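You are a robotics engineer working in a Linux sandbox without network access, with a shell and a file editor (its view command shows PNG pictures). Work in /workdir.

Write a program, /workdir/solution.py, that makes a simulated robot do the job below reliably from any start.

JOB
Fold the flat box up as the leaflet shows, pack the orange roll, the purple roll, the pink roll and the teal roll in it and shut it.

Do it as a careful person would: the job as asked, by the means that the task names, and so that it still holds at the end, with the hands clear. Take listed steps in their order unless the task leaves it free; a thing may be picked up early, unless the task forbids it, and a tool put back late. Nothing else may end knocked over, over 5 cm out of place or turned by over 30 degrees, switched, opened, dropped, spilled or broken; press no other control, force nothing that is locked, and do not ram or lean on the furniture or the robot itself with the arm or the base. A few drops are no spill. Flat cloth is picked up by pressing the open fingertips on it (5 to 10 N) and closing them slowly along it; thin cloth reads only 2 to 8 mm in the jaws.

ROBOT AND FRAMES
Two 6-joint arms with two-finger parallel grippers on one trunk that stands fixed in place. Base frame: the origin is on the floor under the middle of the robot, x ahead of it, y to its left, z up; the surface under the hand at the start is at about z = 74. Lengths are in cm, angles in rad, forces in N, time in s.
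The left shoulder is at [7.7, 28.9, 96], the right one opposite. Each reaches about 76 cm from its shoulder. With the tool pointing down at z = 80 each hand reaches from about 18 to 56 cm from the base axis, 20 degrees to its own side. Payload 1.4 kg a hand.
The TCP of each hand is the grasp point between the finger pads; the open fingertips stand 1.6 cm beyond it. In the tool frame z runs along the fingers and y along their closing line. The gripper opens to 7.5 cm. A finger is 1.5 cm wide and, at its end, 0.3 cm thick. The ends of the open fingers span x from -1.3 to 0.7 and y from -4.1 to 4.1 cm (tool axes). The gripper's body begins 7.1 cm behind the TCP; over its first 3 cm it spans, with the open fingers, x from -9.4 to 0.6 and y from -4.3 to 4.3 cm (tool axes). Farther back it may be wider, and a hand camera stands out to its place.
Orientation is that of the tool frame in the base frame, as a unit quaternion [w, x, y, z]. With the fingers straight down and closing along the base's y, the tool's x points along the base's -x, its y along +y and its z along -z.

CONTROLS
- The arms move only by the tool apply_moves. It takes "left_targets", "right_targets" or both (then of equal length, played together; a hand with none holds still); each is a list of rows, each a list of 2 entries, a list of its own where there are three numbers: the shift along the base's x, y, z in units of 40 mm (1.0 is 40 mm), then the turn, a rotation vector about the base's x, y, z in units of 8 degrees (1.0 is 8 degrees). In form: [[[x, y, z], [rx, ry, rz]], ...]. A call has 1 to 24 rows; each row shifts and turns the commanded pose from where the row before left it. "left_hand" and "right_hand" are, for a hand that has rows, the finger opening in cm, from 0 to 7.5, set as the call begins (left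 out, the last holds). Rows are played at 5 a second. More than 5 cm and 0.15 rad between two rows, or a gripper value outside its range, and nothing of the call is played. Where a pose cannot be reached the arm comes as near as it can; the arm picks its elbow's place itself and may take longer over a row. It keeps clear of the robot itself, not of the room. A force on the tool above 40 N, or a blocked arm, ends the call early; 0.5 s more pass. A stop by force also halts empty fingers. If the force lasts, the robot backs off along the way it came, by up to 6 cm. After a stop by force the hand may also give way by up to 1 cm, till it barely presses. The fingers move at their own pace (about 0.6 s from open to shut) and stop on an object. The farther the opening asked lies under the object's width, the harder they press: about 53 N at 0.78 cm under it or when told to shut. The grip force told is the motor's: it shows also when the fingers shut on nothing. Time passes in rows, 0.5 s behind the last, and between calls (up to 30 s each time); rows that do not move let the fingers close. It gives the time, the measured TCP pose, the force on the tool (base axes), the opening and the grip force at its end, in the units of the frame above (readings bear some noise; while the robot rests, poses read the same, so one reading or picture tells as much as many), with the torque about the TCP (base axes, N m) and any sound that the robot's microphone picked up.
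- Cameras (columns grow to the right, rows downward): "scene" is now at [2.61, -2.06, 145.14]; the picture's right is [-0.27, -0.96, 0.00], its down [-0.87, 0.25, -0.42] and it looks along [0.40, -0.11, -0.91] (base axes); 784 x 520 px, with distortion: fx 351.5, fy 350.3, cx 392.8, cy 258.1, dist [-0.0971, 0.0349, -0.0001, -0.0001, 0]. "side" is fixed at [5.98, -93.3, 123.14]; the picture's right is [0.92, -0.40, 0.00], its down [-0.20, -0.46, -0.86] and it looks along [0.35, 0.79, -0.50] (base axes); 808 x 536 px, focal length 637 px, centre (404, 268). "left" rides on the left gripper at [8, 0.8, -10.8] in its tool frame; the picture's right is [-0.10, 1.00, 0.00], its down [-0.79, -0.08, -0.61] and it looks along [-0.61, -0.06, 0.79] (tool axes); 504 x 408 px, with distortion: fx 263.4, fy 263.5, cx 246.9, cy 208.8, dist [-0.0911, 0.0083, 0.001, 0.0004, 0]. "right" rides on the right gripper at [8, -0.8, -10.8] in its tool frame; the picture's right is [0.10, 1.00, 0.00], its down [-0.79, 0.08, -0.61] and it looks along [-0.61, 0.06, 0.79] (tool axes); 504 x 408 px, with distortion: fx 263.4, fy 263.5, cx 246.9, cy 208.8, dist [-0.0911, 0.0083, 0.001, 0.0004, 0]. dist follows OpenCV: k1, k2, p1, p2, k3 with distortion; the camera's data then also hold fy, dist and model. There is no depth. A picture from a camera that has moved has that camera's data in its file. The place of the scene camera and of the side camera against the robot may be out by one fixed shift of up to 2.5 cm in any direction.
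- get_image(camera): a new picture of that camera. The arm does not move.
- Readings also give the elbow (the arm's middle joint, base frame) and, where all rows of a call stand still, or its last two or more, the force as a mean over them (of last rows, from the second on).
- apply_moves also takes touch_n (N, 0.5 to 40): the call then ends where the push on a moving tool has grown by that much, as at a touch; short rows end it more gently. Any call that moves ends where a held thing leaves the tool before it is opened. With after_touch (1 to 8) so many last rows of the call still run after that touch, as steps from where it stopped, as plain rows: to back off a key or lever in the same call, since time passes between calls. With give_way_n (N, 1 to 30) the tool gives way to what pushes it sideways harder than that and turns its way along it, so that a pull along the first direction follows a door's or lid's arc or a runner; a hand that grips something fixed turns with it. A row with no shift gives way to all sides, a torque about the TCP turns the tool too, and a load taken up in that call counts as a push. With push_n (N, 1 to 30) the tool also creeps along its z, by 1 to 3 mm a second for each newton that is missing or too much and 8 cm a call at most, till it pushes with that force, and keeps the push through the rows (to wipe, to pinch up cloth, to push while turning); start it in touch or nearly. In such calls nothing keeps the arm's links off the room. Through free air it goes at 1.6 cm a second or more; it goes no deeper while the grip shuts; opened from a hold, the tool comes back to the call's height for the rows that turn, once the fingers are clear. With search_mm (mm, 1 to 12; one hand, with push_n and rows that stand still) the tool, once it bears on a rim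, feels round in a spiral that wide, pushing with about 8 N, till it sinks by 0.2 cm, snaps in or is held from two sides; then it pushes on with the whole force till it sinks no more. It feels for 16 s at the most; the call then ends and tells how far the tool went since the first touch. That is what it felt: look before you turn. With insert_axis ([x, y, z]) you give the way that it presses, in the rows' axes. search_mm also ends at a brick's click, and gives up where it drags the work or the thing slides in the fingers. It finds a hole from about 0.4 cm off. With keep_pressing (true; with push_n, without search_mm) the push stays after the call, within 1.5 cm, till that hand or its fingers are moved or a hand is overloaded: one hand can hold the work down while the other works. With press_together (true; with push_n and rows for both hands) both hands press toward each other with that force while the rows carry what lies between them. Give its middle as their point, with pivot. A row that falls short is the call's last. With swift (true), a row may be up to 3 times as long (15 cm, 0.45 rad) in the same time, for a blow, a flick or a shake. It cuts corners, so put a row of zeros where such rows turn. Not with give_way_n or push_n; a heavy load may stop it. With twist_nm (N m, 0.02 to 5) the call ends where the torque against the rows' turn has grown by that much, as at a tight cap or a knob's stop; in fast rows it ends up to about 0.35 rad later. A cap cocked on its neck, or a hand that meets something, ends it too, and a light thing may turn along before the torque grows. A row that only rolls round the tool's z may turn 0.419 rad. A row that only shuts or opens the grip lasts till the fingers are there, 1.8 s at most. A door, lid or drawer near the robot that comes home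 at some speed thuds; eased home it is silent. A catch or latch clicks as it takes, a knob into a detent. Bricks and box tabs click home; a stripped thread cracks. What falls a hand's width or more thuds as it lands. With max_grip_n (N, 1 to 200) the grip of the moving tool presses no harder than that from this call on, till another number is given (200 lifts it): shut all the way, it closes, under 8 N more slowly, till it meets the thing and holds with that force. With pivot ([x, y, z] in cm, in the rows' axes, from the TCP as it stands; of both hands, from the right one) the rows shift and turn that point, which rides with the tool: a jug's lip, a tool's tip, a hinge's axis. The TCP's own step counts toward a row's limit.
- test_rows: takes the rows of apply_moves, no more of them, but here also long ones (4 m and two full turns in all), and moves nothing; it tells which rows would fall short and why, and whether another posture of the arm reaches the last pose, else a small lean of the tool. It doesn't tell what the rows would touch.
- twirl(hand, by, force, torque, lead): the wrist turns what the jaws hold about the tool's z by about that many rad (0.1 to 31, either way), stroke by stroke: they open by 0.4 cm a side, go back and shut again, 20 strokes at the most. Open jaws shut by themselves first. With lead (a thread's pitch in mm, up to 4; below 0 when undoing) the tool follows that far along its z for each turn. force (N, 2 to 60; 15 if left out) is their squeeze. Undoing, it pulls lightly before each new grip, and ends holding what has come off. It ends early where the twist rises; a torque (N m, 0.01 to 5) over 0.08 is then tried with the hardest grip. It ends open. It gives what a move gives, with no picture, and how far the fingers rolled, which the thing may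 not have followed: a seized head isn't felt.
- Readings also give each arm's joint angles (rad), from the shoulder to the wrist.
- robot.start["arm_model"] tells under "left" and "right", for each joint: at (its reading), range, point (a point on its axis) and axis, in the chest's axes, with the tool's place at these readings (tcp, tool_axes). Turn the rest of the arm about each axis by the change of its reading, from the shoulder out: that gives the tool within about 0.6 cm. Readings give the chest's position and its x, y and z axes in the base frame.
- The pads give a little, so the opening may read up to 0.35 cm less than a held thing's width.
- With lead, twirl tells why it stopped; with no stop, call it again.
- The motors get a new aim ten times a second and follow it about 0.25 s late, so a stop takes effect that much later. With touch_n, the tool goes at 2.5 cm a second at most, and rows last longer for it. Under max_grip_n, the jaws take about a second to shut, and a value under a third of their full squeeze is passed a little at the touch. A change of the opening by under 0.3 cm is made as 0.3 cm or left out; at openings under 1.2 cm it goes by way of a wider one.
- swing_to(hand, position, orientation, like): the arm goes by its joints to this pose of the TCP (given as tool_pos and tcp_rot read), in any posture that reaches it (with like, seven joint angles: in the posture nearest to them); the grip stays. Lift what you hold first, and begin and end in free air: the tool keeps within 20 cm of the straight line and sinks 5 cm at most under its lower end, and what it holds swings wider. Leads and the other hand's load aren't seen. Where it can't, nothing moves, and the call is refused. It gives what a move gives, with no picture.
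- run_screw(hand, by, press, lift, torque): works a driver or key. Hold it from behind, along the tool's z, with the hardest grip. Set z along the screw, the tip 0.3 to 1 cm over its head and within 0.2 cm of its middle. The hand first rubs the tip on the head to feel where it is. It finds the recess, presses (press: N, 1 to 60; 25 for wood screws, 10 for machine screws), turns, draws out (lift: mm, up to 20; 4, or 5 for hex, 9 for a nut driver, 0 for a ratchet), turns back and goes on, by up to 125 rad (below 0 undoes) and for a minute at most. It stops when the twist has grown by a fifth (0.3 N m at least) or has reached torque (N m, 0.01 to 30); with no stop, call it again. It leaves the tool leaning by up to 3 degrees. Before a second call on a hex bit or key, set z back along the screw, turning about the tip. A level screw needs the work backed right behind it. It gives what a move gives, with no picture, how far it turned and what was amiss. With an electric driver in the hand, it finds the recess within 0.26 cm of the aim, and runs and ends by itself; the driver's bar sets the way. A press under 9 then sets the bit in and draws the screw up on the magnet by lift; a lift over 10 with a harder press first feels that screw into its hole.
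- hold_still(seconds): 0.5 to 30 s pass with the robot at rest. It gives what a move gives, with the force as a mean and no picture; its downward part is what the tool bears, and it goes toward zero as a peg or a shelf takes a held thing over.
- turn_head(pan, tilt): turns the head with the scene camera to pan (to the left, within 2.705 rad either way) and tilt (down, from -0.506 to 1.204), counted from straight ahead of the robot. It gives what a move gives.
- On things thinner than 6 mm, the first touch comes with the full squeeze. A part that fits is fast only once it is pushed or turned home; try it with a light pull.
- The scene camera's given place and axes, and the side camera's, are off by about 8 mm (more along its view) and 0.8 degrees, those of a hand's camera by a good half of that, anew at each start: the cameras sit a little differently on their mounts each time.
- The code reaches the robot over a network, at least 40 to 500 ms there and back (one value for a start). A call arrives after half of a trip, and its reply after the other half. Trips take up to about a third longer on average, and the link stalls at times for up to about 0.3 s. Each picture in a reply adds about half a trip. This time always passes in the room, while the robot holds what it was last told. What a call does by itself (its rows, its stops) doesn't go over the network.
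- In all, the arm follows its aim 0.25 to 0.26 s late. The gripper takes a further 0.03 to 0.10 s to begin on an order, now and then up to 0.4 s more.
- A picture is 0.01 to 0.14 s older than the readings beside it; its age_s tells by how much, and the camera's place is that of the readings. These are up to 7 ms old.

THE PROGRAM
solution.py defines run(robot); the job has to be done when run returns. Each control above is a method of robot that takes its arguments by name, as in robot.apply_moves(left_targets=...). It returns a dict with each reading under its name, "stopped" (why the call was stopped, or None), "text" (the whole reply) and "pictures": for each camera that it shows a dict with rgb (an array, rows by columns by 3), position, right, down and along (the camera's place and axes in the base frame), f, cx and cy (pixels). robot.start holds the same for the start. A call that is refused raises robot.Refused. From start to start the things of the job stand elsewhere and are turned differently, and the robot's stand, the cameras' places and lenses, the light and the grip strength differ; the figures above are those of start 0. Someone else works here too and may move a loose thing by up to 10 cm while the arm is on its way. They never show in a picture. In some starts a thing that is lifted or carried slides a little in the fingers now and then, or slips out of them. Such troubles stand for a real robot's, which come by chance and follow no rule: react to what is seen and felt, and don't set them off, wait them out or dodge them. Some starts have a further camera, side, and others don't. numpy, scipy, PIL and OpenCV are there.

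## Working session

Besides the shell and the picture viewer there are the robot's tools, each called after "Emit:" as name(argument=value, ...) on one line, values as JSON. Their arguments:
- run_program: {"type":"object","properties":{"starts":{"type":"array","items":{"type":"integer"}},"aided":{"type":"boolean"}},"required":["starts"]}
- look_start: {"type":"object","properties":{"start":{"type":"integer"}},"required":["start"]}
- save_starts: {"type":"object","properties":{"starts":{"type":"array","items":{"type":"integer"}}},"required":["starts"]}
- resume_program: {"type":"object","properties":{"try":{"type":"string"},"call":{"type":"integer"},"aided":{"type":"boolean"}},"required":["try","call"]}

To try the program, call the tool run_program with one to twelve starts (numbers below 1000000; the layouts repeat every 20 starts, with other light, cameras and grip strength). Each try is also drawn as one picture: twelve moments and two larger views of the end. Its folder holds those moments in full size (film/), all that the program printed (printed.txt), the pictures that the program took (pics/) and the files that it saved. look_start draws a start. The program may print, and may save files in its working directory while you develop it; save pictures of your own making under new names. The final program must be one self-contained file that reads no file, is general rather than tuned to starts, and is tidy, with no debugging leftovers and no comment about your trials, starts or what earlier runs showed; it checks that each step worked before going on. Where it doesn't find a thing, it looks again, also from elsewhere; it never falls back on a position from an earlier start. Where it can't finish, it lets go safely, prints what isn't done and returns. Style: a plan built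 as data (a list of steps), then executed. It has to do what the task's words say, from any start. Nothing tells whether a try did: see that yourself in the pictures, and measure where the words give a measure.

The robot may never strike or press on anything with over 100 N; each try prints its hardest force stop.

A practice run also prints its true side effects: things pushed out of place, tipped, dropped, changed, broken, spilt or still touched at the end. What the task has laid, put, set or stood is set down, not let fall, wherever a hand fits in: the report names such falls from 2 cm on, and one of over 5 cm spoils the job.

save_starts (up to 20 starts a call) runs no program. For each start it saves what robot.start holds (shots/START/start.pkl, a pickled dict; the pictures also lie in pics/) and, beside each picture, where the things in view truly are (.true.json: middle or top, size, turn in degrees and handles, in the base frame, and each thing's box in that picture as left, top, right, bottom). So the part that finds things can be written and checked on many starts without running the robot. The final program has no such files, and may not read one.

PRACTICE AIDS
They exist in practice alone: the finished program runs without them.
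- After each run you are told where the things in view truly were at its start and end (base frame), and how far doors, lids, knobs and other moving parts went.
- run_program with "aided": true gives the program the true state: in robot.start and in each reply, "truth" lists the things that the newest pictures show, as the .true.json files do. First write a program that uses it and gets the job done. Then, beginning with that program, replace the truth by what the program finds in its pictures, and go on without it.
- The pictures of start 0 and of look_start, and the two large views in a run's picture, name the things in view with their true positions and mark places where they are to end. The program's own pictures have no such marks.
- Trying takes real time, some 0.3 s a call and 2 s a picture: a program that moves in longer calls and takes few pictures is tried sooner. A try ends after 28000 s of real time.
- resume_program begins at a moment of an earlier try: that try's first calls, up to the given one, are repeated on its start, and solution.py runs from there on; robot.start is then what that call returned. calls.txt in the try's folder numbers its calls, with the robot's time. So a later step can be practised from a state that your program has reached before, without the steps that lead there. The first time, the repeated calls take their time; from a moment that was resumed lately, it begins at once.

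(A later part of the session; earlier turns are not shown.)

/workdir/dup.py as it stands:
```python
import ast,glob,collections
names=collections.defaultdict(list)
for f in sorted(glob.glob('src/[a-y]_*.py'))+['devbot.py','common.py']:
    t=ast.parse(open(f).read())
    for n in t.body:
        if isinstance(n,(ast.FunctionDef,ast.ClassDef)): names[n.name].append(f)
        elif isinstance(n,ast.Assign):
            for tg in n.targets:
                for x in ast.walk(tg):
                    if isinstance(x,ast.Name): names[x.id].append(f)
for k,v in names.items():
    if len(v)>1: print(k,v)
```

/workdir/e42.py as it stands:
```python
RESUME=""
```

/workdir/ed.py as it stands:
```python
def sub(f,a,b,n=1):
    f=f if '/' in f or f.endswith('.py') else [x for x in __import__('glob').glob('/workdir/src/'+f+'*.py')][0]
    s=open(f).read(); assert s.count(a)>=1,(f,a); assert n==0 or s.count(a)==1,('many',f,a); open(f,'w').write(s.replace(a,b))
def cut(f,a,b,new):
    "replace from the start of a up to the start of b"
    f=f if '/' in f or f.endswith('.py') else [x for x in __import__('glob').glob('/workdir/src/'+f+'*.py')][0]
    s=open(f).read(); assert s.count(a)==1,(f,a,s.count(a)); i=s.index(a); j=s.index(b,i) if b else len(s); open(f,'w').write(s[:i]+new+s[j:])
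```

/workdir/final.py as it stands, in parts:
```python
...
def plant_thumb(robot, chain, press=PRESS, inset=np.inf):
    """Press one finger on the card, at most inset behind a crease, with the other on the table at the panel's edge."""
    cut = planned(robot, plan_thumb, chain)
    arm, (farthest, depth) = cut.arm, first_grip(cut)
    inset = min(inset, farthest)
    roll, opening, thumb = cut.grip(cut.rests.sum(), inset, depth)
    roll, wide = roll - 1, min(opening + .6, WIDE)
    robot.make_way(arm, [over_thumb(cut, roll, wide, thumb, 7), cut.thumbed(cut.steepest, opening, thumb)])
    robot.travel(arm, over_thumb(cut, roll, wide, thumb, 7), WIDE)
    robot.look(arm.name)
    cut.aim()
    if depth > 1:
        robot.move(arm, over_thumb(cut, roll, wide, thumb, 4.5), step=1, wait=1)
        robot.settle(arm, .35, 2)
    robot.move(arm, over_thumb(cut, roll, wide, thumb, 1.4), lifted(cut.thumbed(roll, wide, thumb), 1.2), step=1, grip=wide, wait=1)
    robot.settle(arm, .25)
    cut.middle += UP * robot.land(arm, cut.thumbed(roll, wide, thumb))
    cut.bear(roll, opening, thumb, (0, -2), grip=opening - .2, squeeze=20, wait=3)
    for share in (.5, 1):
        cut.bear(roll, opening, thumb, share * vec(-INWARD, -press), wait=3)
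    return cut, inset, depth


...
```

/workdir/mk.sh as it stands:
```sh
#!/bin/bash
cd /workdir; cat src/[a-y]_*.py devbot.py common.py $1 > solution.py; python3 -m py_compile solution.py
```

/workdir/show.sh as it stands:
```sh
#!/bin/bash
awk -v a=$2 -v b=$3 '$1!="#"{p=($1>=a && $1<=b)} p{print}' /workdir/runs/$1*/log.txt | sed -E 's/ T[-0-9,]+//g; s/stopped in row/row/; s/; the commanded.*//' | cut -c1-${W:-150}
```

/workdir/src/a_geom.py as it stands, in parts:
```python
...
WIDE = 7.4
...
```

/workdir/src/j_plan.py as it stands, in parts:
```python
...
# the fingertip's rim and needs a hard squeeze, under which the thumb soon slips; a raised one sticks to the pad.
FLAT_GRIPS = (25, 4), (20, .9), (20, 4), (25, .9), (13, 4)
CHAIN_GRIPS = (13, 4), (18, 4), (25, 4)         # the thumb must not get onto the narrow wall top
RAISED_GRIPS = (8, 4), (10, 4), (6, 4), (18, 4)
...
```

```bash
cd /workdir && sed -n '/== 13/,/== 14/p' runs/114_start62/notes.txt | grep -E "^(FOLD|thumb)" | cut -c1-200 | sed -n '1,10p;55,64p'; W=160 ./show.sh 114_start62 884 912; for s in 61 63 72 74 75; do sed -n '/== 13/,/== 14/p' runs/114_start$s/notes.txt | grep -E "^(FOLD|thumb)" | cut -c1-200 | head -2; done
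```

```text
thumb ['near wing'] right 0 0 1 38.0 rest 0 inset 3.8 depth 0.0
FOLD nwg 0>0 est 0 rest 0 S25 | -3:-0 o4.4 g0 F-1,23 c2 | 1:0 o4.4 g0 F3,24
thumb ['near wing'] right 0 0 1 38.0 rest 0 inset 0.9 depth 0.0
FOLD nwg 0>0 est 0 rest 0 S20 | -4:-0 o1.4 g0 F1,18 c1 | 1:0 o1.4 g0 F3,20
thumb ['near wing'] right 0 0 1 38.0 rest 0 inset 3.8 depth 0.0
FOLD nwg 0>0 est 0 rest 0 S20 | -3:-0 o4.2 g0 F1,17 c2 | 1:0 o4.2 g0 F3,20
thumb ['near wing'] right 0 0 1 38.0 rest 0 inset 0.9 depth 0.0
FOLD nwg 0>0 est 0 rest 0 S25 | -4:-0 o1.5 g0 F1,21 c1 | 1:0 o1.4 g0 F3,24
thumb ['near wing'] right 0 0 1 38.0 rest 0 inset 3.8 depth 0.0
FOLD nwg 0>0 est 0 rest 0 S13 | -3:-0 o4.3 g0 F1,16 c2 | 1:0 o4.2 g0 F4,19
thumb ['near wing'] right 0 0 1 33.0 rest 0 inset 0.9 depth 0.0
FOLD nwg 0>0 est 0 rest 0 S25 | -4:-0 o1.6 g0 F1,23 c1 | 1:0 o1.6 g0 F3,27
thumb ['near wing'] right 0 0 1 28.0 rest 0 inset 3.8 depth 0.0
FOLD nwg 0>0 est 0 rest 0 S13 | -3:-0 o4.3 g0 F-1,18 c2 | 1:0 o4.3 g0 F3,22
thumb ['near wing'] right 0 0 1 28.0 rest 0 inset 3.8 depth 0.0
FOLD nwg 0>38 est 15 rest 16 S25 | -3:0 o6.2 g21 F2,23 c-3 | 1:8 o6.2 g23 F4,27 | 4:14 o6.1 g20 F4,27 | 7:21 o6.1 g20 F4,28 | 10:27 o5.7 g13 F5,22 | 14:33 o5.0 g13 F5,22 | 19:39 o4.5 g6 F6,22 | 25:16 
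thumb ['near wing'] right 0 0 1 28.0 rest 2 inset 3.8 depth 0.0
FOLD nwg 2>19 est 4 rest 10 S8 | -2:2 o4.5 g1 F-1,17 c2 | 2:3 o4.5 g0 F3,22
thumb ['near wing'] right 0 0 1 28.0 rest 4 inset 3.8 depth 0.0
FOLD nwg 4>22 est 5 rest 9 S10 | -1:2 o4.5 g5 F2,16 c1 | 2:4 o4.4 g0 F3,24
884 travel:931 L5 e0.4,0.0,0.2 r0,-1,0 F2,2,3 o7.4g0 | 
885 travel:931 R24 e-0.4,0.2,-0.9 r0,-1,-1 F3,-1,-1 o7.4g0 | 
886 travel:931 R1 e-0.4,0.2,-0.9 r0,-1,0 F3,-1,0 o7.4g0 | 
# look right 114/181 -0.1,-0.2,0.0 0.1,0.1,0.0 [624, 616]
888 plant_thumb:1231 R8 e-0.3,0.1,-0.7 r0,-1,-1 F0,0,2 o7.4g0 | 
889 settle:842 R2 e-0.2,0.1,-0.7 r0,-1,0 F0,0,-2 o7.4g0 | 
890 settle:842 R2 e0.7,0.0,0.0 r0,-2,0 F1,0,-2 o7.4g0 | 
891 settle:842 R2 e0.7,0.0,0.0 r0,-2,0 F0,0,-2 o7.4g0 | 
892 settle:842 R2 e0.7,0.0,0.0 r0,-2,0 F-1,0,-2 o7.4g0 | 
893 land:846 R3 e0.6,0.0,0.0 r0,-2,0 F0,0,3 o7.4g0 | 
894 land:852 R2 e0.6,0.0,0.0 r0,-2,0 F0,1,3 o7.4g0 | 
895 land:852 R2 e0.5,0.0,0.3 r0,-1,0 F-1,1,9 o7.4g0 | 
896 bear:1105 R4 e0.6,0.1,0.3 r0,-1,0 F-1,0,0 o6.8g0 | 
897 bear:1105 R4 e0.2,0.2,-0.1 r0,0,0 F0,-1,9 o6.8g0 | 
898 bear:1105 R4 e0.3,0.3,-0.1 r0,0,0 F3,0,20 o6.8g0 | 
899 fold:1253 R5 e-0.6,0.3,-0.2 r0,2,0 F1,-1,23 o4.4g0 | 
900 bear:1105 R1 e-0.3,0.2,-0.5 r0,1,0 F-3,0,24 o4.4g0 | 
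901 bear:1105 R4 e-1.5,0.2,-0.6 r0,3,0 F-4,0,7 o4.9g0 | 
902 bear:1105 R3 e-0.5,0.3,-0.4 r0,1,0 F-2,0,0 o5.0g0 |  B40.2,-11.8,0.0
903 rise:866 R5 e0.7,0.2,0.1 r0,-2,0 F0,0,-2 o5.0g0 | 
# FOLD nwg 0>0 est 0 rest 0 S25 | -3:-0 o4.4 g0 F-1,23 c2 | 1:0 o4.4 g0 F3,24
# thumb ['near wing'] right 0 0 1 38.0 rest 0 inset 0.9 depth 0.0
904 travel:931 R8 e-0.3,0.0,-0.9 r-1,-1,-1 F3,-1,0 o7.4g0 | 
# look right 129/200 -0.4,0.0,0.0 0.0,0.1,-0.3 [603, 596]
906 plant_thumb:1231 R8 e-0.3,0.0,-0.7 r-1,-1,0 F1,0,2 o4.7g0 | 
907 settle:842 R2 e-0.1,0.0,-0.6 r-1,-1,0 F-1,0,-2 o4.7g0 | 
908 settle:842 R2 e0.8,0.2,0.0 r0,-2,1 F0,1,-3 o4.7g0 | 
909 settle:842 R2 e0.8,0.0,0.0 r0,-2,0 F0,0,-2 o4.7g0 | 
910 settle:842 R2 e0.9,0.1,0.1 r0,-2,0 F0,0,-1 o4.7g0 | 
911 land:846 R3 e0.7,0.1,0.1 r0,-2,0 F0,0,2 o4.7g0 | 
912 land:852 R2 e0.8,0.0,0.2 r0,-2,0 F-1,-1,2 o4.7g0 | 
thumb ['near wing'] right 0 0 -1 38.0 rest 0 inset 3.8 depth 0.0
FOLD nwg 0>40 est 16 rest 19 S25 | -3:1 o6.3 g22 F3,25 c-3 | 1:7 o6.3 g21 F4,28 | 4:14 o6.3 g23 F5,28 | 7:21 o6.2 g25 F5,29 | 10:28 o5.4 g17 F4,25 | 15:34 o4.6 g9 F5,24 | 21:45 o4.5 g1 F5,24 | 25:19 o
thumb ['near wing'] right -1.5 0 -1 38.0 rest 0 inset 3.8 depth 0.0
FOLD nwg 0>28 est 9 rest 12 S25 | -3:0 o6.5 g21 F2,28 c-2 | 1:7 o6.5 g23 F5,27 | 4:14 o6.5 g21 F5,28 | 7:21 o6.4 g22 F5,29 | 10:28 o6.3 g20 F4,29 | 13:12 o4.3 g0 F2,19
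thumb ['near wing'] right 0 0 1 38.0 rest 0 inset 3.8 depth 0.0
FOLD nwg 0>30 est 10 rest 14 S25 | -3:0 o6.3 g22 F3,29 c-3 | 1:7 o6.3 g20 F4,28 | 4:13 o6.2 g20 F3,29 | 7:22 o6.2 g21 F4,29 | 10:28 o5.5 g14 F3,24 | 15:33 o4.5 g9 F5,26 | 21:14 o4.2 g0 F5,25
thumb ['near wing'] right 0 0 1 38.0 rest 0 inset 3.8 depth 0.0
FOLD nwg 0>21 est 5 rest 8 S25 | -3:0 o6.3 g24 F3,26 c-4 | 1:8 o6.3 g23 F3,24 | 4:14 o6.2 g20 F3,26 | 7:21 o6.2 g23 F4,27 | 10:8 o4.3 g0 F3,19 b-0.2
thumb ['near wing'] right 0 0 1 38.0 rest 0 inset 3.8 depth 0.0
FOLD nwg 0>21 est 5 rest 4 S25 | -3:1 o5.9 g23 F3,23 c-3 | 1:8 o5.9 g22 F4,24 | 4:15 o5.8 g22 F5,27 | 7:20 o5.4 g15 F4,25 | 11:4 o4.3 g0 F3,18
```

```bash
cd /workdir && python3 - <<'E'
from ed import *
sub('e_roll','''    roll, wide = roll - 1, min(opening + .6, WIDE)
''','''    roll, wide = roll - 1, min(opening + (1.3 if cut.rests.sum() < 2 else .6), WIDE)
''')
sub('j_plan','FLAT_GRIPS = (25, 4), (20, .9), (20, 4), (25, .9), (13, 4)','FLAT_GRIPS = (25, 4), (25, 2.4), (20, .9), (20, 4), (25, .9), (13, 2.4)')
sub('j_plan','CHAIN_GRIPS = (13, 4), (18, 4), (25, 4) ','CHAIN_GRIPS = (13, 4), (18, 4), (25, 4) ')
E
W=170 ./show.sh 114_start70 246 268; for s in 60 61 62 63 65 68 70 72 74 75 76 77; do sed -n '/== 10/,/== 12/p' runs/114_start$s/notes.txt | grep -E "^(FOLD|thumb)" | cut -c1-75 | sed -E 's/^thumb.*inset/i/; s/ depth.*//; s/^FOLD iw [0-9>]+ est/e/; s/\|.*//' | tr '\n' ' ' | cut -c1-330; echo; done
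```

```text
246 bear:1105 R1 e-0.2,0.2,0.5 r1,1,0 F-5,0,27 o5.9g5 d6/0.16/0.24 | ns48
247 bear:1105 R1 e-0.2,0.2,0.7 r0,1,0 F-4,0,28 o5.7g5 d7/0.21/0.29 | ns55
248 bear:1105 R3 e0.2,0.5,0.2 r2,0,0 F2,2,13 o6.2g0 | ns24
249 bear:1105 R3 e0.0,0.3,0.2 r1,0,-1 F2,2,3 o6.3g0 | 
250 rise:866 R5 e0.4,0.1,-0.2 r1,-1,0 F0,-1,-2 o6.3g0 | 
# FOLD ns 5>50 est 22 rest 24 S8 | -1:8 o6.5 g5 F4,19 c-4 | 3:16 o6.4 g5 F6,25 | 7:23 o6.3 g5 F6,27 | 11:27 o6.3 g7 F6,26 | 15:34 o6.2 g4 F5,28 | 19:41 o6.0 g5 F5,28 | 23
# curl ['near side'] right -3 0 1 -10.0 45.0 1.5
251 travel:931 R15 e0.1,-0.1,-0.1 r0,0,0 F3,1,0 o6.0g0 | 
# look right 144/151 -0.2,0.0,0.0 -0.1,0.1,0.7 [683]
253 take_edge:1306 R6 e-0.1,-0.1,0.0 r0,0,0 F-1,1,1 o4.2g0 | 
254 land:846 R5 e-0.2,0.1,-0.1 r0,0,0 F-1,2,3 o4.2g0 | 
255 land:852 R2 e-0.1,0.1,0.0 r0,0,0 F0,1,1 o4.2g0 | 
256 land:852 R2 e-0.1,0.1,0.0 r0,0,0 F0,2,1 o4.2g0 | 
257 land:852 R2 e-0.1,0.0,0.1 r0,0,0 F0,1,6 o4.2g0 | 
# STOP 258 row 4 (right hand): the held thing left the tool
258 take_edge:1316 R5 e-0.1,0.6,0.0 r2,1,0 F-1,0,1 o1.6g0 |  B38.1,-17.9,-4.0
259 take_edge:1316 R3 e-0.5,0.1,-0.3 r0,2,0 F-1,-2,1 o1.6g0 | ns20
260 take_edge:1316 R4 e-0.7,0.0,-0.4 r0,2,0 F-1,1,1 o0.4g54 | ns34 B37.8,-18.0,-3.0
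261 take_edge:1316 R4 e-0.8,0.0,-0.4 r0,2,0 F-2,-1,0 o0.3g54 | ns42 B38.5,-18.0,-3.0
# STOP 262 row 4 (right hand): the held thing left the tool
262 steer:1332 R4 e0.1,0.4,-0.6 r1,0,0 F-3,-1,-1 o0.0g40 | ns22 B43.3,-17.6,-11.0
263 steer:1332 R1 e0.1,0.4,-0.6 r1,0,0 F-1,-1,-2 o0.0g40 | 
264 steer:1332 R4 e1.3,0.8,-1.2 r2,-3,0 F-2,0,2 o0.0g40 | ns15
265 steer:1332 R6 e0.5,0.8,-1.1 r2,-2,0 F-5,0,5 o0.0g40 | ns0
266 steer:1332 R4 e-0.3,-0.2,0.0 r0,1,1 F3,1,0 o0.0g41 | ns12 B42.2,-17.9,-9.0
267 steer:1332 R4 e-0.5,-0.2,0.0 r0,2,0 F2,1,-1 o0.0g40 | 
268 steer:1332 R5 e-0.4,-0.3,-0.3 r0,1,0 F1,0,-2 o0.0g40 | 

i 2.5 e 13 rest 14 -0 S13  i 2.6 dept e 15 rest 32 1 S8  

i 2.5 e 13 rest 13 -0 S13  i 2.6 dept e 14 rest 20 -0 S8  

i 2.5 e 9 rest 10 -0 S13  i 2.5 e 13 rest 16 1 S8  i 2.6 dept e 15 rest 23 2 S10  

i 2.5 e 10 rest 8 -1 S13  i 2.5 dept e 12 rest 16 -1 S8  i 2.5 dept e 14 rest 25 1 S10  i 2.6 dept e 16 rest 29 1 S6  

i 2.5 e 9 rest 10 -0 S13  i 2.5 e 12 rest 17 -1 S8  i 2.5 dept e 13 rest 23 1 S10  i 2.6 dept e 15 rest 27 1 S6  


i 2.5 e 0 rest 0 -0 S13  i 2.5 e 7 rest 8 2 S18  i 2.5 e 8 rest 12 3 S8  i 2.5 e 10 rest 15 4 S10  i 2.5 dept e 12 rest 17 6 S6  i 2.5 dept e 14 rest 17 6 S18  i 2.6 dept e 16 rest 22 7 S8  

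i 2.5 e 9 rest 10 -1 S13  i 2.5 e 12 rest 18 -1 S8  i 2.5 dept e 14 rest 27 1 S10  i 2.6 dept e 16 rest 28 1 S6  

i 2.5 e 10 rest 11 -0 S13  i 2.5 dept e 13 rest 17 -1 S8  i 2.6 dept e 15 rest 25 1 S10  

i 2.5 e 9 rest 8 -1 S13  i 2.5 e 11 rest 16 -1 S8  i 2.5 dept e 13 rest 19 -1 S10  i 2.6 dept e 15 rest 22 0 S6  

i 2.5 e 14 rest 13 -1 S13  i 2.6 e 16 rest 19 -1 S8  
```

```bash
cd /workdir && export OMP_NUM_THREADS=1 OPENBLAS_NUM_THREADS=1 && cat lifts.py | head -20; python3 lifts.py 114_start{60,61,62,63,65,68,70,72,74,75,76,77} | cut -c1-250; python3 build.py; python3 dup.py; ./mk.sh e42.py && python3 mock.py 0 | tail -5
```

```text
import sys,re
for run in sys.argv[1:]:
    step=None; best={}
    for l in open(f'runs/{run}/log.txt'):
        m=re.match(r'# == (\d+)',l)
        if m: step=int(m[1])
        m=re.search(r' B[-\d.]+,[-\d.]+,[-\d.]+,([\d.]+)',l)
        if m and float(m[1])>1.2:
            best[step]=max(best.get(step,(0,)),(float(m[1]),l.split()[0],l.split()[1]))
    print(run,best)
114_start60 {}
114_start61 {10: (3.1, '558', 'rise:866')}
114_start62 {}
114_start63 {}
114_start65 {10: (2.9, '640', 'rise:866'), 11: (3.5, '743', 'travel:931')}
114_start68 {4: (1.7, '196', 'steer:1332')}
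114_start70 {}
114_start72 {}
114_start74 {10: (3.2, '621', 'rise:866')}
114_start75 {}
114_start76 {}
114_start77 {}
undefined set()
2533 lines; longest 144
Robot ['src/c_robot.py', 'devbot.py']
all done
```

```bash
cd /workdir && cat src/g_front.py
```

```text
# ---------------------------------------------------------------- rolling the front wall over the ears

FRONT = ["front wall", "wall top", "inner wall"]
WALL_TOP = 4.22

# The outer finger holds the front wall while the inner one comes over it. Each row: the wall's angle, how far up it
# the outer fingertip is, the hand's roll, its opening, and the outward force and the torque that it exerts.
UNDER = vec(17, 3.1, -45, WIDE, 0, 0)
LIFTING = np.array([(47, 3.0, -49, WIDE, -4, 20), (66, 3.0, -54, WIDE, -5, 20), (85, 2.9, -58, WIDE, -5.5, 20),
                    (88, 2.7, -66, 6.6, -4, 14), (89, 2.7, -66, 5.8, -4, 14), (90, 2.7, -66, 5.0, -4, 14), (90, 2.7, -64, 4.3, -4, 14)])
ROLLING = np.array([(90, 2.7, -52, 3.7, -3, 12), (89, 2.7, -38, 3.5, -2, 12), (88, 2.7, -26, 3.4, -1, 12),
                    (88, 2.7, -16, 3.2, 0, 10), (88, 2.2, -5, 3.0, 0, 8)])
CLOSING = np.array([(89, height, 0, opening, -1, 8) for height, opening in ((2, 2.9), (1.7, 2.5), (1.5, 2.1), (1.5, 1.7), (1.5, 1.35))])
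SHEARING = np.array([(90, 1.5, roll, 1 + roll / 30, -1, 8 + 5 * roll) for roll in (0, 4, 8, 12)])

LOCKED = dict.fromkeys(FRONT + ["far side", "near side", "far front ear", "near front ear"], 89)
# The three creases as the edge is taken, once the wall top is creased, and with the front wall raised.
CLOSED, EASED, LIFTED = vec(6, 47, 12), vec(12, 60, 3), vec(52, 48, 0)


def front_shape(*angles):
    return dict(zip(FRONT, angles))


def front_bend(box):
    return box.angles["wall top"] + box.angles["inner wall"]


def base_hold(robot, arm, poses, press, ys):
    """Where the other hand can press the base down, out of the way of these poses; None if nowhere."""
    holds = (brace_pose(robot, robot.other(arm), [(x, y) for x in (0, -3, 3)], joints_of(arm, poses), press) for y in ys)
    return next((hold for hold in holds if hold is not None), None)


def hold_base(robot, pose):
    brace(robot, robot.arms["right"], pose, 20, .15 * robot.box.R[:, 1])


def front_cuts(robot):
    return [cut for cut in sections(robot, FRONT) if cut.arm.name == "left"]


def curled(roll):
    return vec(9, roll + 71, 10)


def front_grip(cut):
    """The roll with which the inner wall's edge is taken, how deep, and the creases' angles once it is held."""
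    roll = np.clip(cut.rests.sum() - 90, -25, 15)
    closed = CLOSED if cut.rests[0] < 10 else cut.rests + vec(0, 90 + roll - cut.rests.sum(), 0)
    return closed.sum() - 90, pinch_depth(cut, closed.sum() - 90), closed


def plan_raise(robot):
    rolls, cuts = np.arange(10, 31, 5), front_cuts(robot)
    first, depth, closed = front_grip(cuts[0])

    def pose(cut, angles, back=0):
        return cut.pinch(angles, angles.sum() - 90, depth, back)[0]

    def rate(cut):
        poses = [cut.pinch(cut.rests, first, depth, back)[0] for back in (6, 0)] + [pose(cut, LIFTED)]
        rooms = np.minimum.accumulate(cut.room(poses + [pose(cut, curled(roll)) for roll in rolls], 4, 0, NAMES))[3:]
        cut.most = rolls[rooms > 0].max(initial=0)
        return cut.most and (cut.most + 15 - abs(cut.lean) / 3 - abs(cut.along)) / 32

    rating, cut = best_of(cuts, rate)
    lifting = [pose(cut, EASED), pose(cut, LIFTED), pose(cut, LIFTED, 5)]
    curling = [pose(cut, closed, 7), pose(cut, curled(cut.most))]
    if rating <= 0:
        return 0, None
    holds = [base_hold(robot, cut.arm, curling + lifting, 20, (0, -2))] * 2
    if holds[0] is None:        # held far back, the base would rise with the front wall
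        holds = base_hold(robot, cut.arm, curling + lifting[:1], 20, (-2, -4, -6)), base_hold(robot, cut.arm, lifting, 20, (0, -2, -4))
    return rating * all(hold is not None for hold in holds), (cut, holds)


def raise_front(robot):
    """Pinch the inner wall's lifted edge, crease the wall top by it, and then the front wall."""
    let_go(robot)
    cut, holds = planned(robot, plan_raise)
    arm, over, (first, depth, closed) = cut.arm, curled(cut.most), front_grip(cut)
    note("raise", arm.name, cut.along, cut.lean, cut.flip, cut.most, round(depth, 1))
    hold_base(robot, holds[0])
    take_edge(robot, cut, first, depth, closed, 2)
    robot.box = robot.box.folded(front_shape(*closed))

    def bend(angles, force, twist):
        """How much higher than planned the hand stays."""
        goal = cut.pinch(angles, angles.sum() - 90, depth)[0]
        if arm.margin(arm.joints(*goal)) <= 0:
            return 0
        trace(angles.round(), np.round(force, 1))
        robot.move(arm, goal, step=.5, swing=5, load=cut.load(goal, cut.corners(angles)[1], force, twist), wait=2)
        return arm.now[0][2] - goal[0][2]

    push, high = 4, 0
    for angles in *np.linspace(closed, over, 6), over, over:
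        high = bend(angles, (-4, -push), 20)
        push = np.clip(push + np.clip(max(6 - arm.felt[2], 3 * high), -1, 2), 3, 14)
    depth += np.clip(-high - .3, 0, 1.2)      # the front wall lay on the table, so a low hand holds the card that much deeper
    if holds[1] is not holds[0]:
        bend(EASED, (0, 0), 5)
        hold_base(robot, holds[1])
    bend(EASED, (0, 3), 5)
    for angles in np.linspace(EASED, LIFTED, 4)[1:]:
        bend(angles, 4.8 * heading(angles[0] + 90), 0)
    rests = springs_back_to(np.maximum(over, LIFTED))
    bend(rests, (0, 0), 0)
    robot.move(arm, grip=4, wait=3)
    robot.box = robot.box.folded(front_shape(*rests))
    with contextlib.suppress(Stopped):
        robot.move(arm, cut.pinch(rests, rests.sum() - 90, depth, 5)[0], step=1.2)


def on_front(cut, angle, height, roll, opening, *_, back=0):
    """The hand with its outer finger against the front wall."""
    tip = height * heading(angle) + HALF * heading(angle - 90)
    corner = (WIDTH["front wall"] + .2) * heading(angle) + HALF * heading(angle - 90)
    tip = tip + heading(roll) * max(0, (corner - tip) @ heading(roll))
    return cut.pose(tip, roll, opening / 2, back)


def on_table(cut):
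    """The hand with its outer fingertip on the table before the front wall."""
    return cut.pose(vec(4.3, .05), UNDER[2], WIDE / 2)


def plan_roll(robot):
    def poses(cut):
        return [on_front(cut, *UNDER, back=6)] + [on_front(cut, *stage) for stage in (UNDER, *LIFTING, *ROLLING, *SHEARING[::3])]

    def rate(cut):
        room = cut.room(poses(cut), 5, 8, NAMES).min()
        return (room > 0) * (min(room, 1) + 2 - abs(cut.lean) / 20 - abs(cut.along) / 5) / 1.8

    rating, cut = best_of(front_cuts(robot), rate)
    hold = base_hold(robot, cut.arm, poses(cut)[::3] + poses(cut)[-1:], 20, (0, -2, -4, -6)) if rating > 0 else None
    return rating * (hold is not None), (cut, hold)


def face_front(robot):
    """Bring the left hand before the front wall and measure how that stands."""
    cut, hold = planned(robot, plan_roll)
    note("roll", cut.arm.name, cut.along, cut.lean, cut.flip)
    hold_base(robot, hold)
    robot.travel(cut.arm, on_front(cut, *UNDER, back=6), WIDE)
    guesses = [robot.box.folded(front_shape(wall, 50, inner)) for wall in (8, 25, 48) for inner in (3, 38)]
    robot.look("left", {"front wall": (0, 62), "inner wall": (-30, 70)}, guesses=guesses)
    bend = front_bend(robot.box)        # the wall top is too narrow to tell its two creases apart
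    robot.box = robot.box.folded({"wall top": min(bend - 4, 57), "inner wall": max(4, bend - 57)})
    check(robot, "front")
    cut.aim()
    return cut


def roll_front(robot, cut):
    """Raise the front wall with one finger, turn the inner wall down with the other and squeeze the tabs home."""
    arm = cut.arm
    cut.middle += UP * np.clip(robot.land(arm, on_table(cut)), -1.3, 1.3)
    robot.move(arm, on_front(cut, *UNDER), step=.5, wait=1)
    robot.settle(arm, .25, 2)
    robot.box = robot.box.folded(front_shape(50, 50, 40))
    effort, inward, push = 1, 0, 0

    def go(stage, **options):
        """Go to a stage, with the inward and the downward push; how far outward and upward of it the hand stays."""
        trace(stage, round(effort, 2), round(inward, 1), round(push, 1))
        goal = on_front(cut, *stage)
        force = effort * vec(stage[4], 6.7 * cos(stage[0])) - (1.5 * inward, push)
        load = cut.load(goal, (0, 0), force, effort * stage[5] + 5 * inward)
        with contextlib.suppress(Stopped):
            robot.move(arm, goal, step=.5, swing=4, load=load, **{"grip": stage[3], "squeeze": 200, "wait": 1, **options})
        error = arm.now[0] - goal[0] + TIP * (arm.now[1] - goal[1])[:, 2]
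        return vec(error @ cut.out, error[2])

    more = 0
    for stage in LIFTING[:2]:
        for _ in range(4):
            effort = .75 * max(crease_torque("front wall", stage[0], cut.rests[0]) / 20, 0) + more
            behind = go(stage) @ heading(stage[0] - 90)
            more = np.clip(more + .2 * behind, -.2, .7)
            if behind < .5:
                break
    effort = 1
    for stage in LIFTING[2:]:
        for _ in range(4):
            out, up = go(stage)
            astray = up - np.clip(up, -.8, .5)
            push = np.clip(push + np.clip(4 * astray, -1.5, 2.5), -8, 6)
            if out > .35:
                inward = min(inward + min(out, 1), 2)
            elif abs(astray) < .15:
                break
        if max(out, abs(up)) > 1.5:
            raise Failed("the front wall does not rise")
    push = max(push, 0)
    for stage in ROLLING:
        for _ in range(9 if stage[1] < 2.5 else 3):
            up = go(stage)[1]
            if up < .3:
                break
            push = min(push + min(3 * up, 2.5), 22)
        if up > 1.8:
            break
    if up > .6:
        raise Failed("the inner wall does not go down")
    push, inward = push / 2 * (up > -1), 0
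    for stage in CLOSING:
        for _ in range(3):
            up = go(stage)[1]
            push = np.clip(push + np.clip(2 * up, -2, 2), -2, 15 if stage[3] > 2.2 else 4)
            if up < .4:
                break
    push = min(push, 2)
    for squeeze in (22, 35, 48):
        go(SHEARING[0], grip=0, squeeze=squeeze, wait=5)
        if arm.opening < 1.15:
            break
    if arm.opening < .6:
        raise Failed("the fingers missed the inner wall")
    push = 4
    for stage in SHEARING:
        go(stage, grip=0, squeeze=22, wait=2)
    robot.move(arm, grip=3, load=arm.load * [1, 1, 1, 0, 0, 0], wait=3)
    robot.move(arm, wait=2)
    robot.rise(arm, 6)
    robot.box = robot.box.folded(LOCKED)


def on_wall_top(box, R):
    return placed(box.at((0, 8.2, WALL_TOP + .1)), R)


def plan_press(robot):
    def rate(option):
        arm, lean, R = option
        room = merit(robot, arm, [lifted(on_wall_top(robot.box, R), by) for by in (0, 5)], other=False, press=15)
        return min(room, 1) * (1.5 - abs(lean) / 40 - .3 * (arm.name == "left"))

    return best_of([(arm, lean, tool(robot.box.R[:, 0], 0, lean, flip))
                    for arm in robot.arms.values() for lean in (0, -15, 15) for flip in (1, -1)], rate)


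def press_home(robot):
    """Press on the wall top with both fingertips until the inner wall's tabs are home in their slots."""
    arm, _, R = planned(robot, plan_press)
    robot.make_way(arm, [lifted(on_wall_top(robot.box, R), by) for by in (0, 5)])
    robot.travel(arm, lifted(on_wall_top(robot.box, R), 5), WIDE)
    robot.look(arm.name)
    pose = on_wall_top(robot.box, R)
    robot.move(arm, lifted(pose, 1), wait=1)
    robot.settle(arm, .2)
    pose = lifted(pose, robot.land(arm, pose))
    with contextlib.suppress(Stopped):
        for force in (5, 10, 15, 20, 24, 28):
            robot.move(arm, pose, load=wrench(-UP * force, TIP * R[:, 2]), wait=1)
            if arm.felt[2] > 26 and robot.clicks >= 2 or np.linalg.norm(arm.told[0] - pose[0]) > 7.8:
                break
    robot.move(arm, wait=4)
    robot.rise(arm)
```

```bash
cd /workdir && W=150 ./show.sh 114_start61 555 562; W=150 ./show.sh 114_start74 618 625;  W=150 ./show.sh 114_start65 638 643; sed -n 1,82p src/i_slide.py
```

```text
555 bend:1604 L3 e0.2,-0.1,-0.8 r0,0,-1 F0,6,7 o0.2g51 | 
# [12. 60.  3.] [0 0]
556 bend:1604 L10 e0.5,0.3,-0.1 r1,-1,0 F3,-3,-2 o0.2g51 | fw7 wt68 iw2 B33.9,-21.1,-16.0
557 let_go:1437 R5 e0.2,0.3,0.0 r1,-1,-1 F1,0,-1 o0.0g28 | fw5 wt69
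558 rise:866 R5 e0.2,0.2,-0.4 r0,-1,0 F2,0,-2 o1.3g0 | fw3 wt78 iw4 bw-6 B33.9,-21.7,-16.0,3.1
# brace right [3.3 0.1 0.3] [ 0.1  0.7 -0.7]
559 travel:931 R24 e-3.8,-2.2,5.0 r0,76,-64 F2,0,-2 o0.0g25 d7/1.75/1.27 | fw2 wt65 iw1 bw3 B34.0,-22.5,-16.0,1.0
560 travel:931 R24 e-0.2,-0.1,2.5 r0,1,0 F1,-1,2 o0.0g24 | 
561 travel:931 R4 e-0.3,-0.1,-0.1 r0,0,0 F0,-1,2 o0.0g26 | 
562 land:846 R10 e-0.4,0.2,0.4 r1,0,0 F-1,-1,5 o0.0g26 | fw6 wt63 bw4 B34.0,-22.0,-16.0,0.7
618 bend:1604 L3 e0.7,-0.2,-0.8 r0,0,-1 F-1,8,6 o0.2g53 | 
# [12. 60.  3.] [0 0]
619 bend:1604 L10 e0.7,0.0,-0.1 r0,-2,1 F5,-3,-2 o0.2g53 | fw7 wt63 iw6 B34.9,-21.5,-15.0
620 let_go:1437 R5 e-0.3,-0.2,-0.1 r0,0,0 F0,0,-2 o0.0g30 | fw5 wt64
621 rise:866 R5 e-0.2,-0.1,-0.3 r1,0,0 F0,2,-4 o1.3g0 | fw3 wt74 iw7 bw-8 B34.5,-21.8,-16.0,3.2
# brace right [2.9 0.2 0.3] [ 0.2  0.7 -0.7]
622 travel:931 R24 e0.0,-0.3,0.2 r0,0,0 F0,0,1 o0.0g17 | wt63 iw4 bw3 B35.5,-22.1,-14.0,0.9
623 land:846 R10 e-0.2,-0.3,0.3 r0,0,0 F-1,-2,3 o0.0g17 | fw4 wt61
624 land:852 R2 e-0.2,-0.2,0.5 r1,0,0 F-1,-2,6 o0.0g17 | fw6 wt59 B35.4,-22.0,-14.0,0.7
625 brace:1424 R3 e-0.3,-0.3,-0.1 r0,0,0 F1,-1,5 o0.0g17 | 
638 bend:1604 L11 e0.7,0.2,-0.2 r1,-2,1 F3,-3,-1 o0.2g51 | ffe50 fw2 wt71 iw3
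639 let_go:1437 R5 e-0.3,0.0,-0.2 r-1,0,1 F1,-1,-2 o0.0g30 | 
640 rise:866 R5 e-0.5,0.1,-0.3 r0,1,1 F0,1,-4 o1.3g0 | wt80 iw4 bw-8 B37.1,-15.9,-14.0,2.9
# brace right [ 3.  -0.2  0.3] [ 0.2  0.5 -0.8]
641 travel:931 R15 e-0.2,-0.1,-0.1 r0,1,0 F1,0,1 o0.0g11 | wt70 iw1 bw2 B38.2,-15.4,-13.0,0.5
642 land:846 R10 e-0.1,-0.1,0.0 r0,0,0 F0,-1,2 o0.0g11 | 
643 land:852 R2 e-0.1,-0.1,0.1 r0,0,0 F0,0,2 o0.0g11 | 


# ---------------------------------------------------------------- sliding the box to where the arms can work on it

PLACES = np.array([(x, y, angle) for x in np.arange(30, 44, 1.5) for y in range(-32, -5, 2) for angle in range(-45, 21, 5)])
PRESSED = {"left": (("inner wall", 15), ("front wall", 10.6), ("base", 4), ("base", 0)),
           "right": (("flap", -30.3), ("lid", -26), ("lid", -19))}


def table_room(robot, box):
    """How far the card stays from the tray and the leaflet."""
    owners = EDGE_OWNERS[::6]
    points = np.einsum("nij,nj->ni", box.turns[owners], EDGE_POINTS[::6]) + box.shifts[owners]
    low = points[points[:, 2] < TRAY_TOP + 2]
    rolls = [place for place in robot.rolls.values() if np.abs(robot.box.local(place)).max() > 8]
    gaps = [np.linalg.norm(low[:, :2] - place, axis=1).min() - TRAY_REACH for place in robot.tray + rolls]
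    return min(gaps + [leaflet_distance(points, *robot.leaflet).min() - 2])


def stages_to(box, place, count):
    return [Box(box.place + (place - box.place) * share, box.angles) for share in np.linspace(0, 1, count + 1)]


def apart(a, b):
    """How far apart two places are, with 3 degrees for a cm."""
    return np.linalg.norm((np.asarray(a) - b) * [1, 1, 1 / 3], axis=-1)


def lies_flat(box, name, y):
    return box.on(name, (0, y, 0))[2] < TABLE + HALF + .2


def sliding_holds(robot, place, both):
    """Where the hands press the card to slide it; None if they cannot."""
    box, later, holds, partner = robot.box, stages_to(robot.box, place, 2)[1:], {}, False
    alone = [[(x, 8.3, WALL_TOP) if robot.packed else (x, y) for x in (0, -3, 3)] for y in (0, -4)]
    for name in ("right", "left"):
        arm = robot.arms[name]
        rows = [[(x, y) for x in (0, -4, 4)] for panel, y in PRESSED[name] if lies_flat(box, panel, y)] if both else alone
        poses = (brace_pose(robot, arm, row, partner, 6, later) for row in rows)
        pose = next((pose for pose in poses if pose is not None), None)
        if pose is not None:
            holds[name] = pose
            partner = joints_of(arm, [carried(pose, box, each, "base") for each in later[:1]])
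        if len(holds) == 1 + both:
            return holds
    return None


def slide(robot, place):
    """Press the card with the fingertips and slide it: with both hands where it has to turn."""
    let_go(robot)
    holds = abs(place[2] - robot.box.place[2]) > 4 and sliding_holds(robot, place, True)
    if not holds:
        place = vec(*place[:2], robot.box.place[2])
        holds = sliding_holds(robot, place, False)
    if not holds:
        raise Failed("no way to slide the box")
    note("slide", robot.box.place.round(1), place, {n: ((p + TIP * R[:, 2] - robot.box.origin) @ robot.box.R).round(0) for n, (p, R) in holds.items()})
    arms, before = [robot.arms[name] for name in holds], robot.box
    robot.make_way(arms[0], [lifted(carried(holds[arms[0].name], before, box, "base"), 3) for box in stages_to(before, place, 2)])
    for arm in arms:
        robot.travel(arm, lifted(holds[arm.name], 5), 0)
    robot.look(arms[0].name)
    boxes = stages_to(robot.box, place, 1 + int(apart(place, before.place) / .45))
    paths, loads = {}, {}
    for arm in arms:
        pose = carried(holds[arm.name], before, robot.box, "base")
        pose = lifted(pose, robot.land(arm, pose, 1))
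        poses = [carried(pose, robot.box, box, "base") for box in boxes]
        paths[arm.name] = joints_of(arm, poses)
        loads[arm.name] = wrench(2 * unit(poses[-1][0] - pose[0]) - 6 * UP, TIP * pose[1][:, 2])
        robot.move(arm, pose, load=wrench(-6 * UP, TIP * pose[1][:, 2]), wait=2)
    robot.play(paths, loads=loads, wait=3)
    robot.box = boxes[-1]
    robot.play({arm.name: [arm.goal] for arm in arms}, wait=3)
    for arm in arms:
        robot.rise(arm, 8)
    robot.look(arms[0].name, slid=2)


def suitability(robot, place, needs, floor=0):
```

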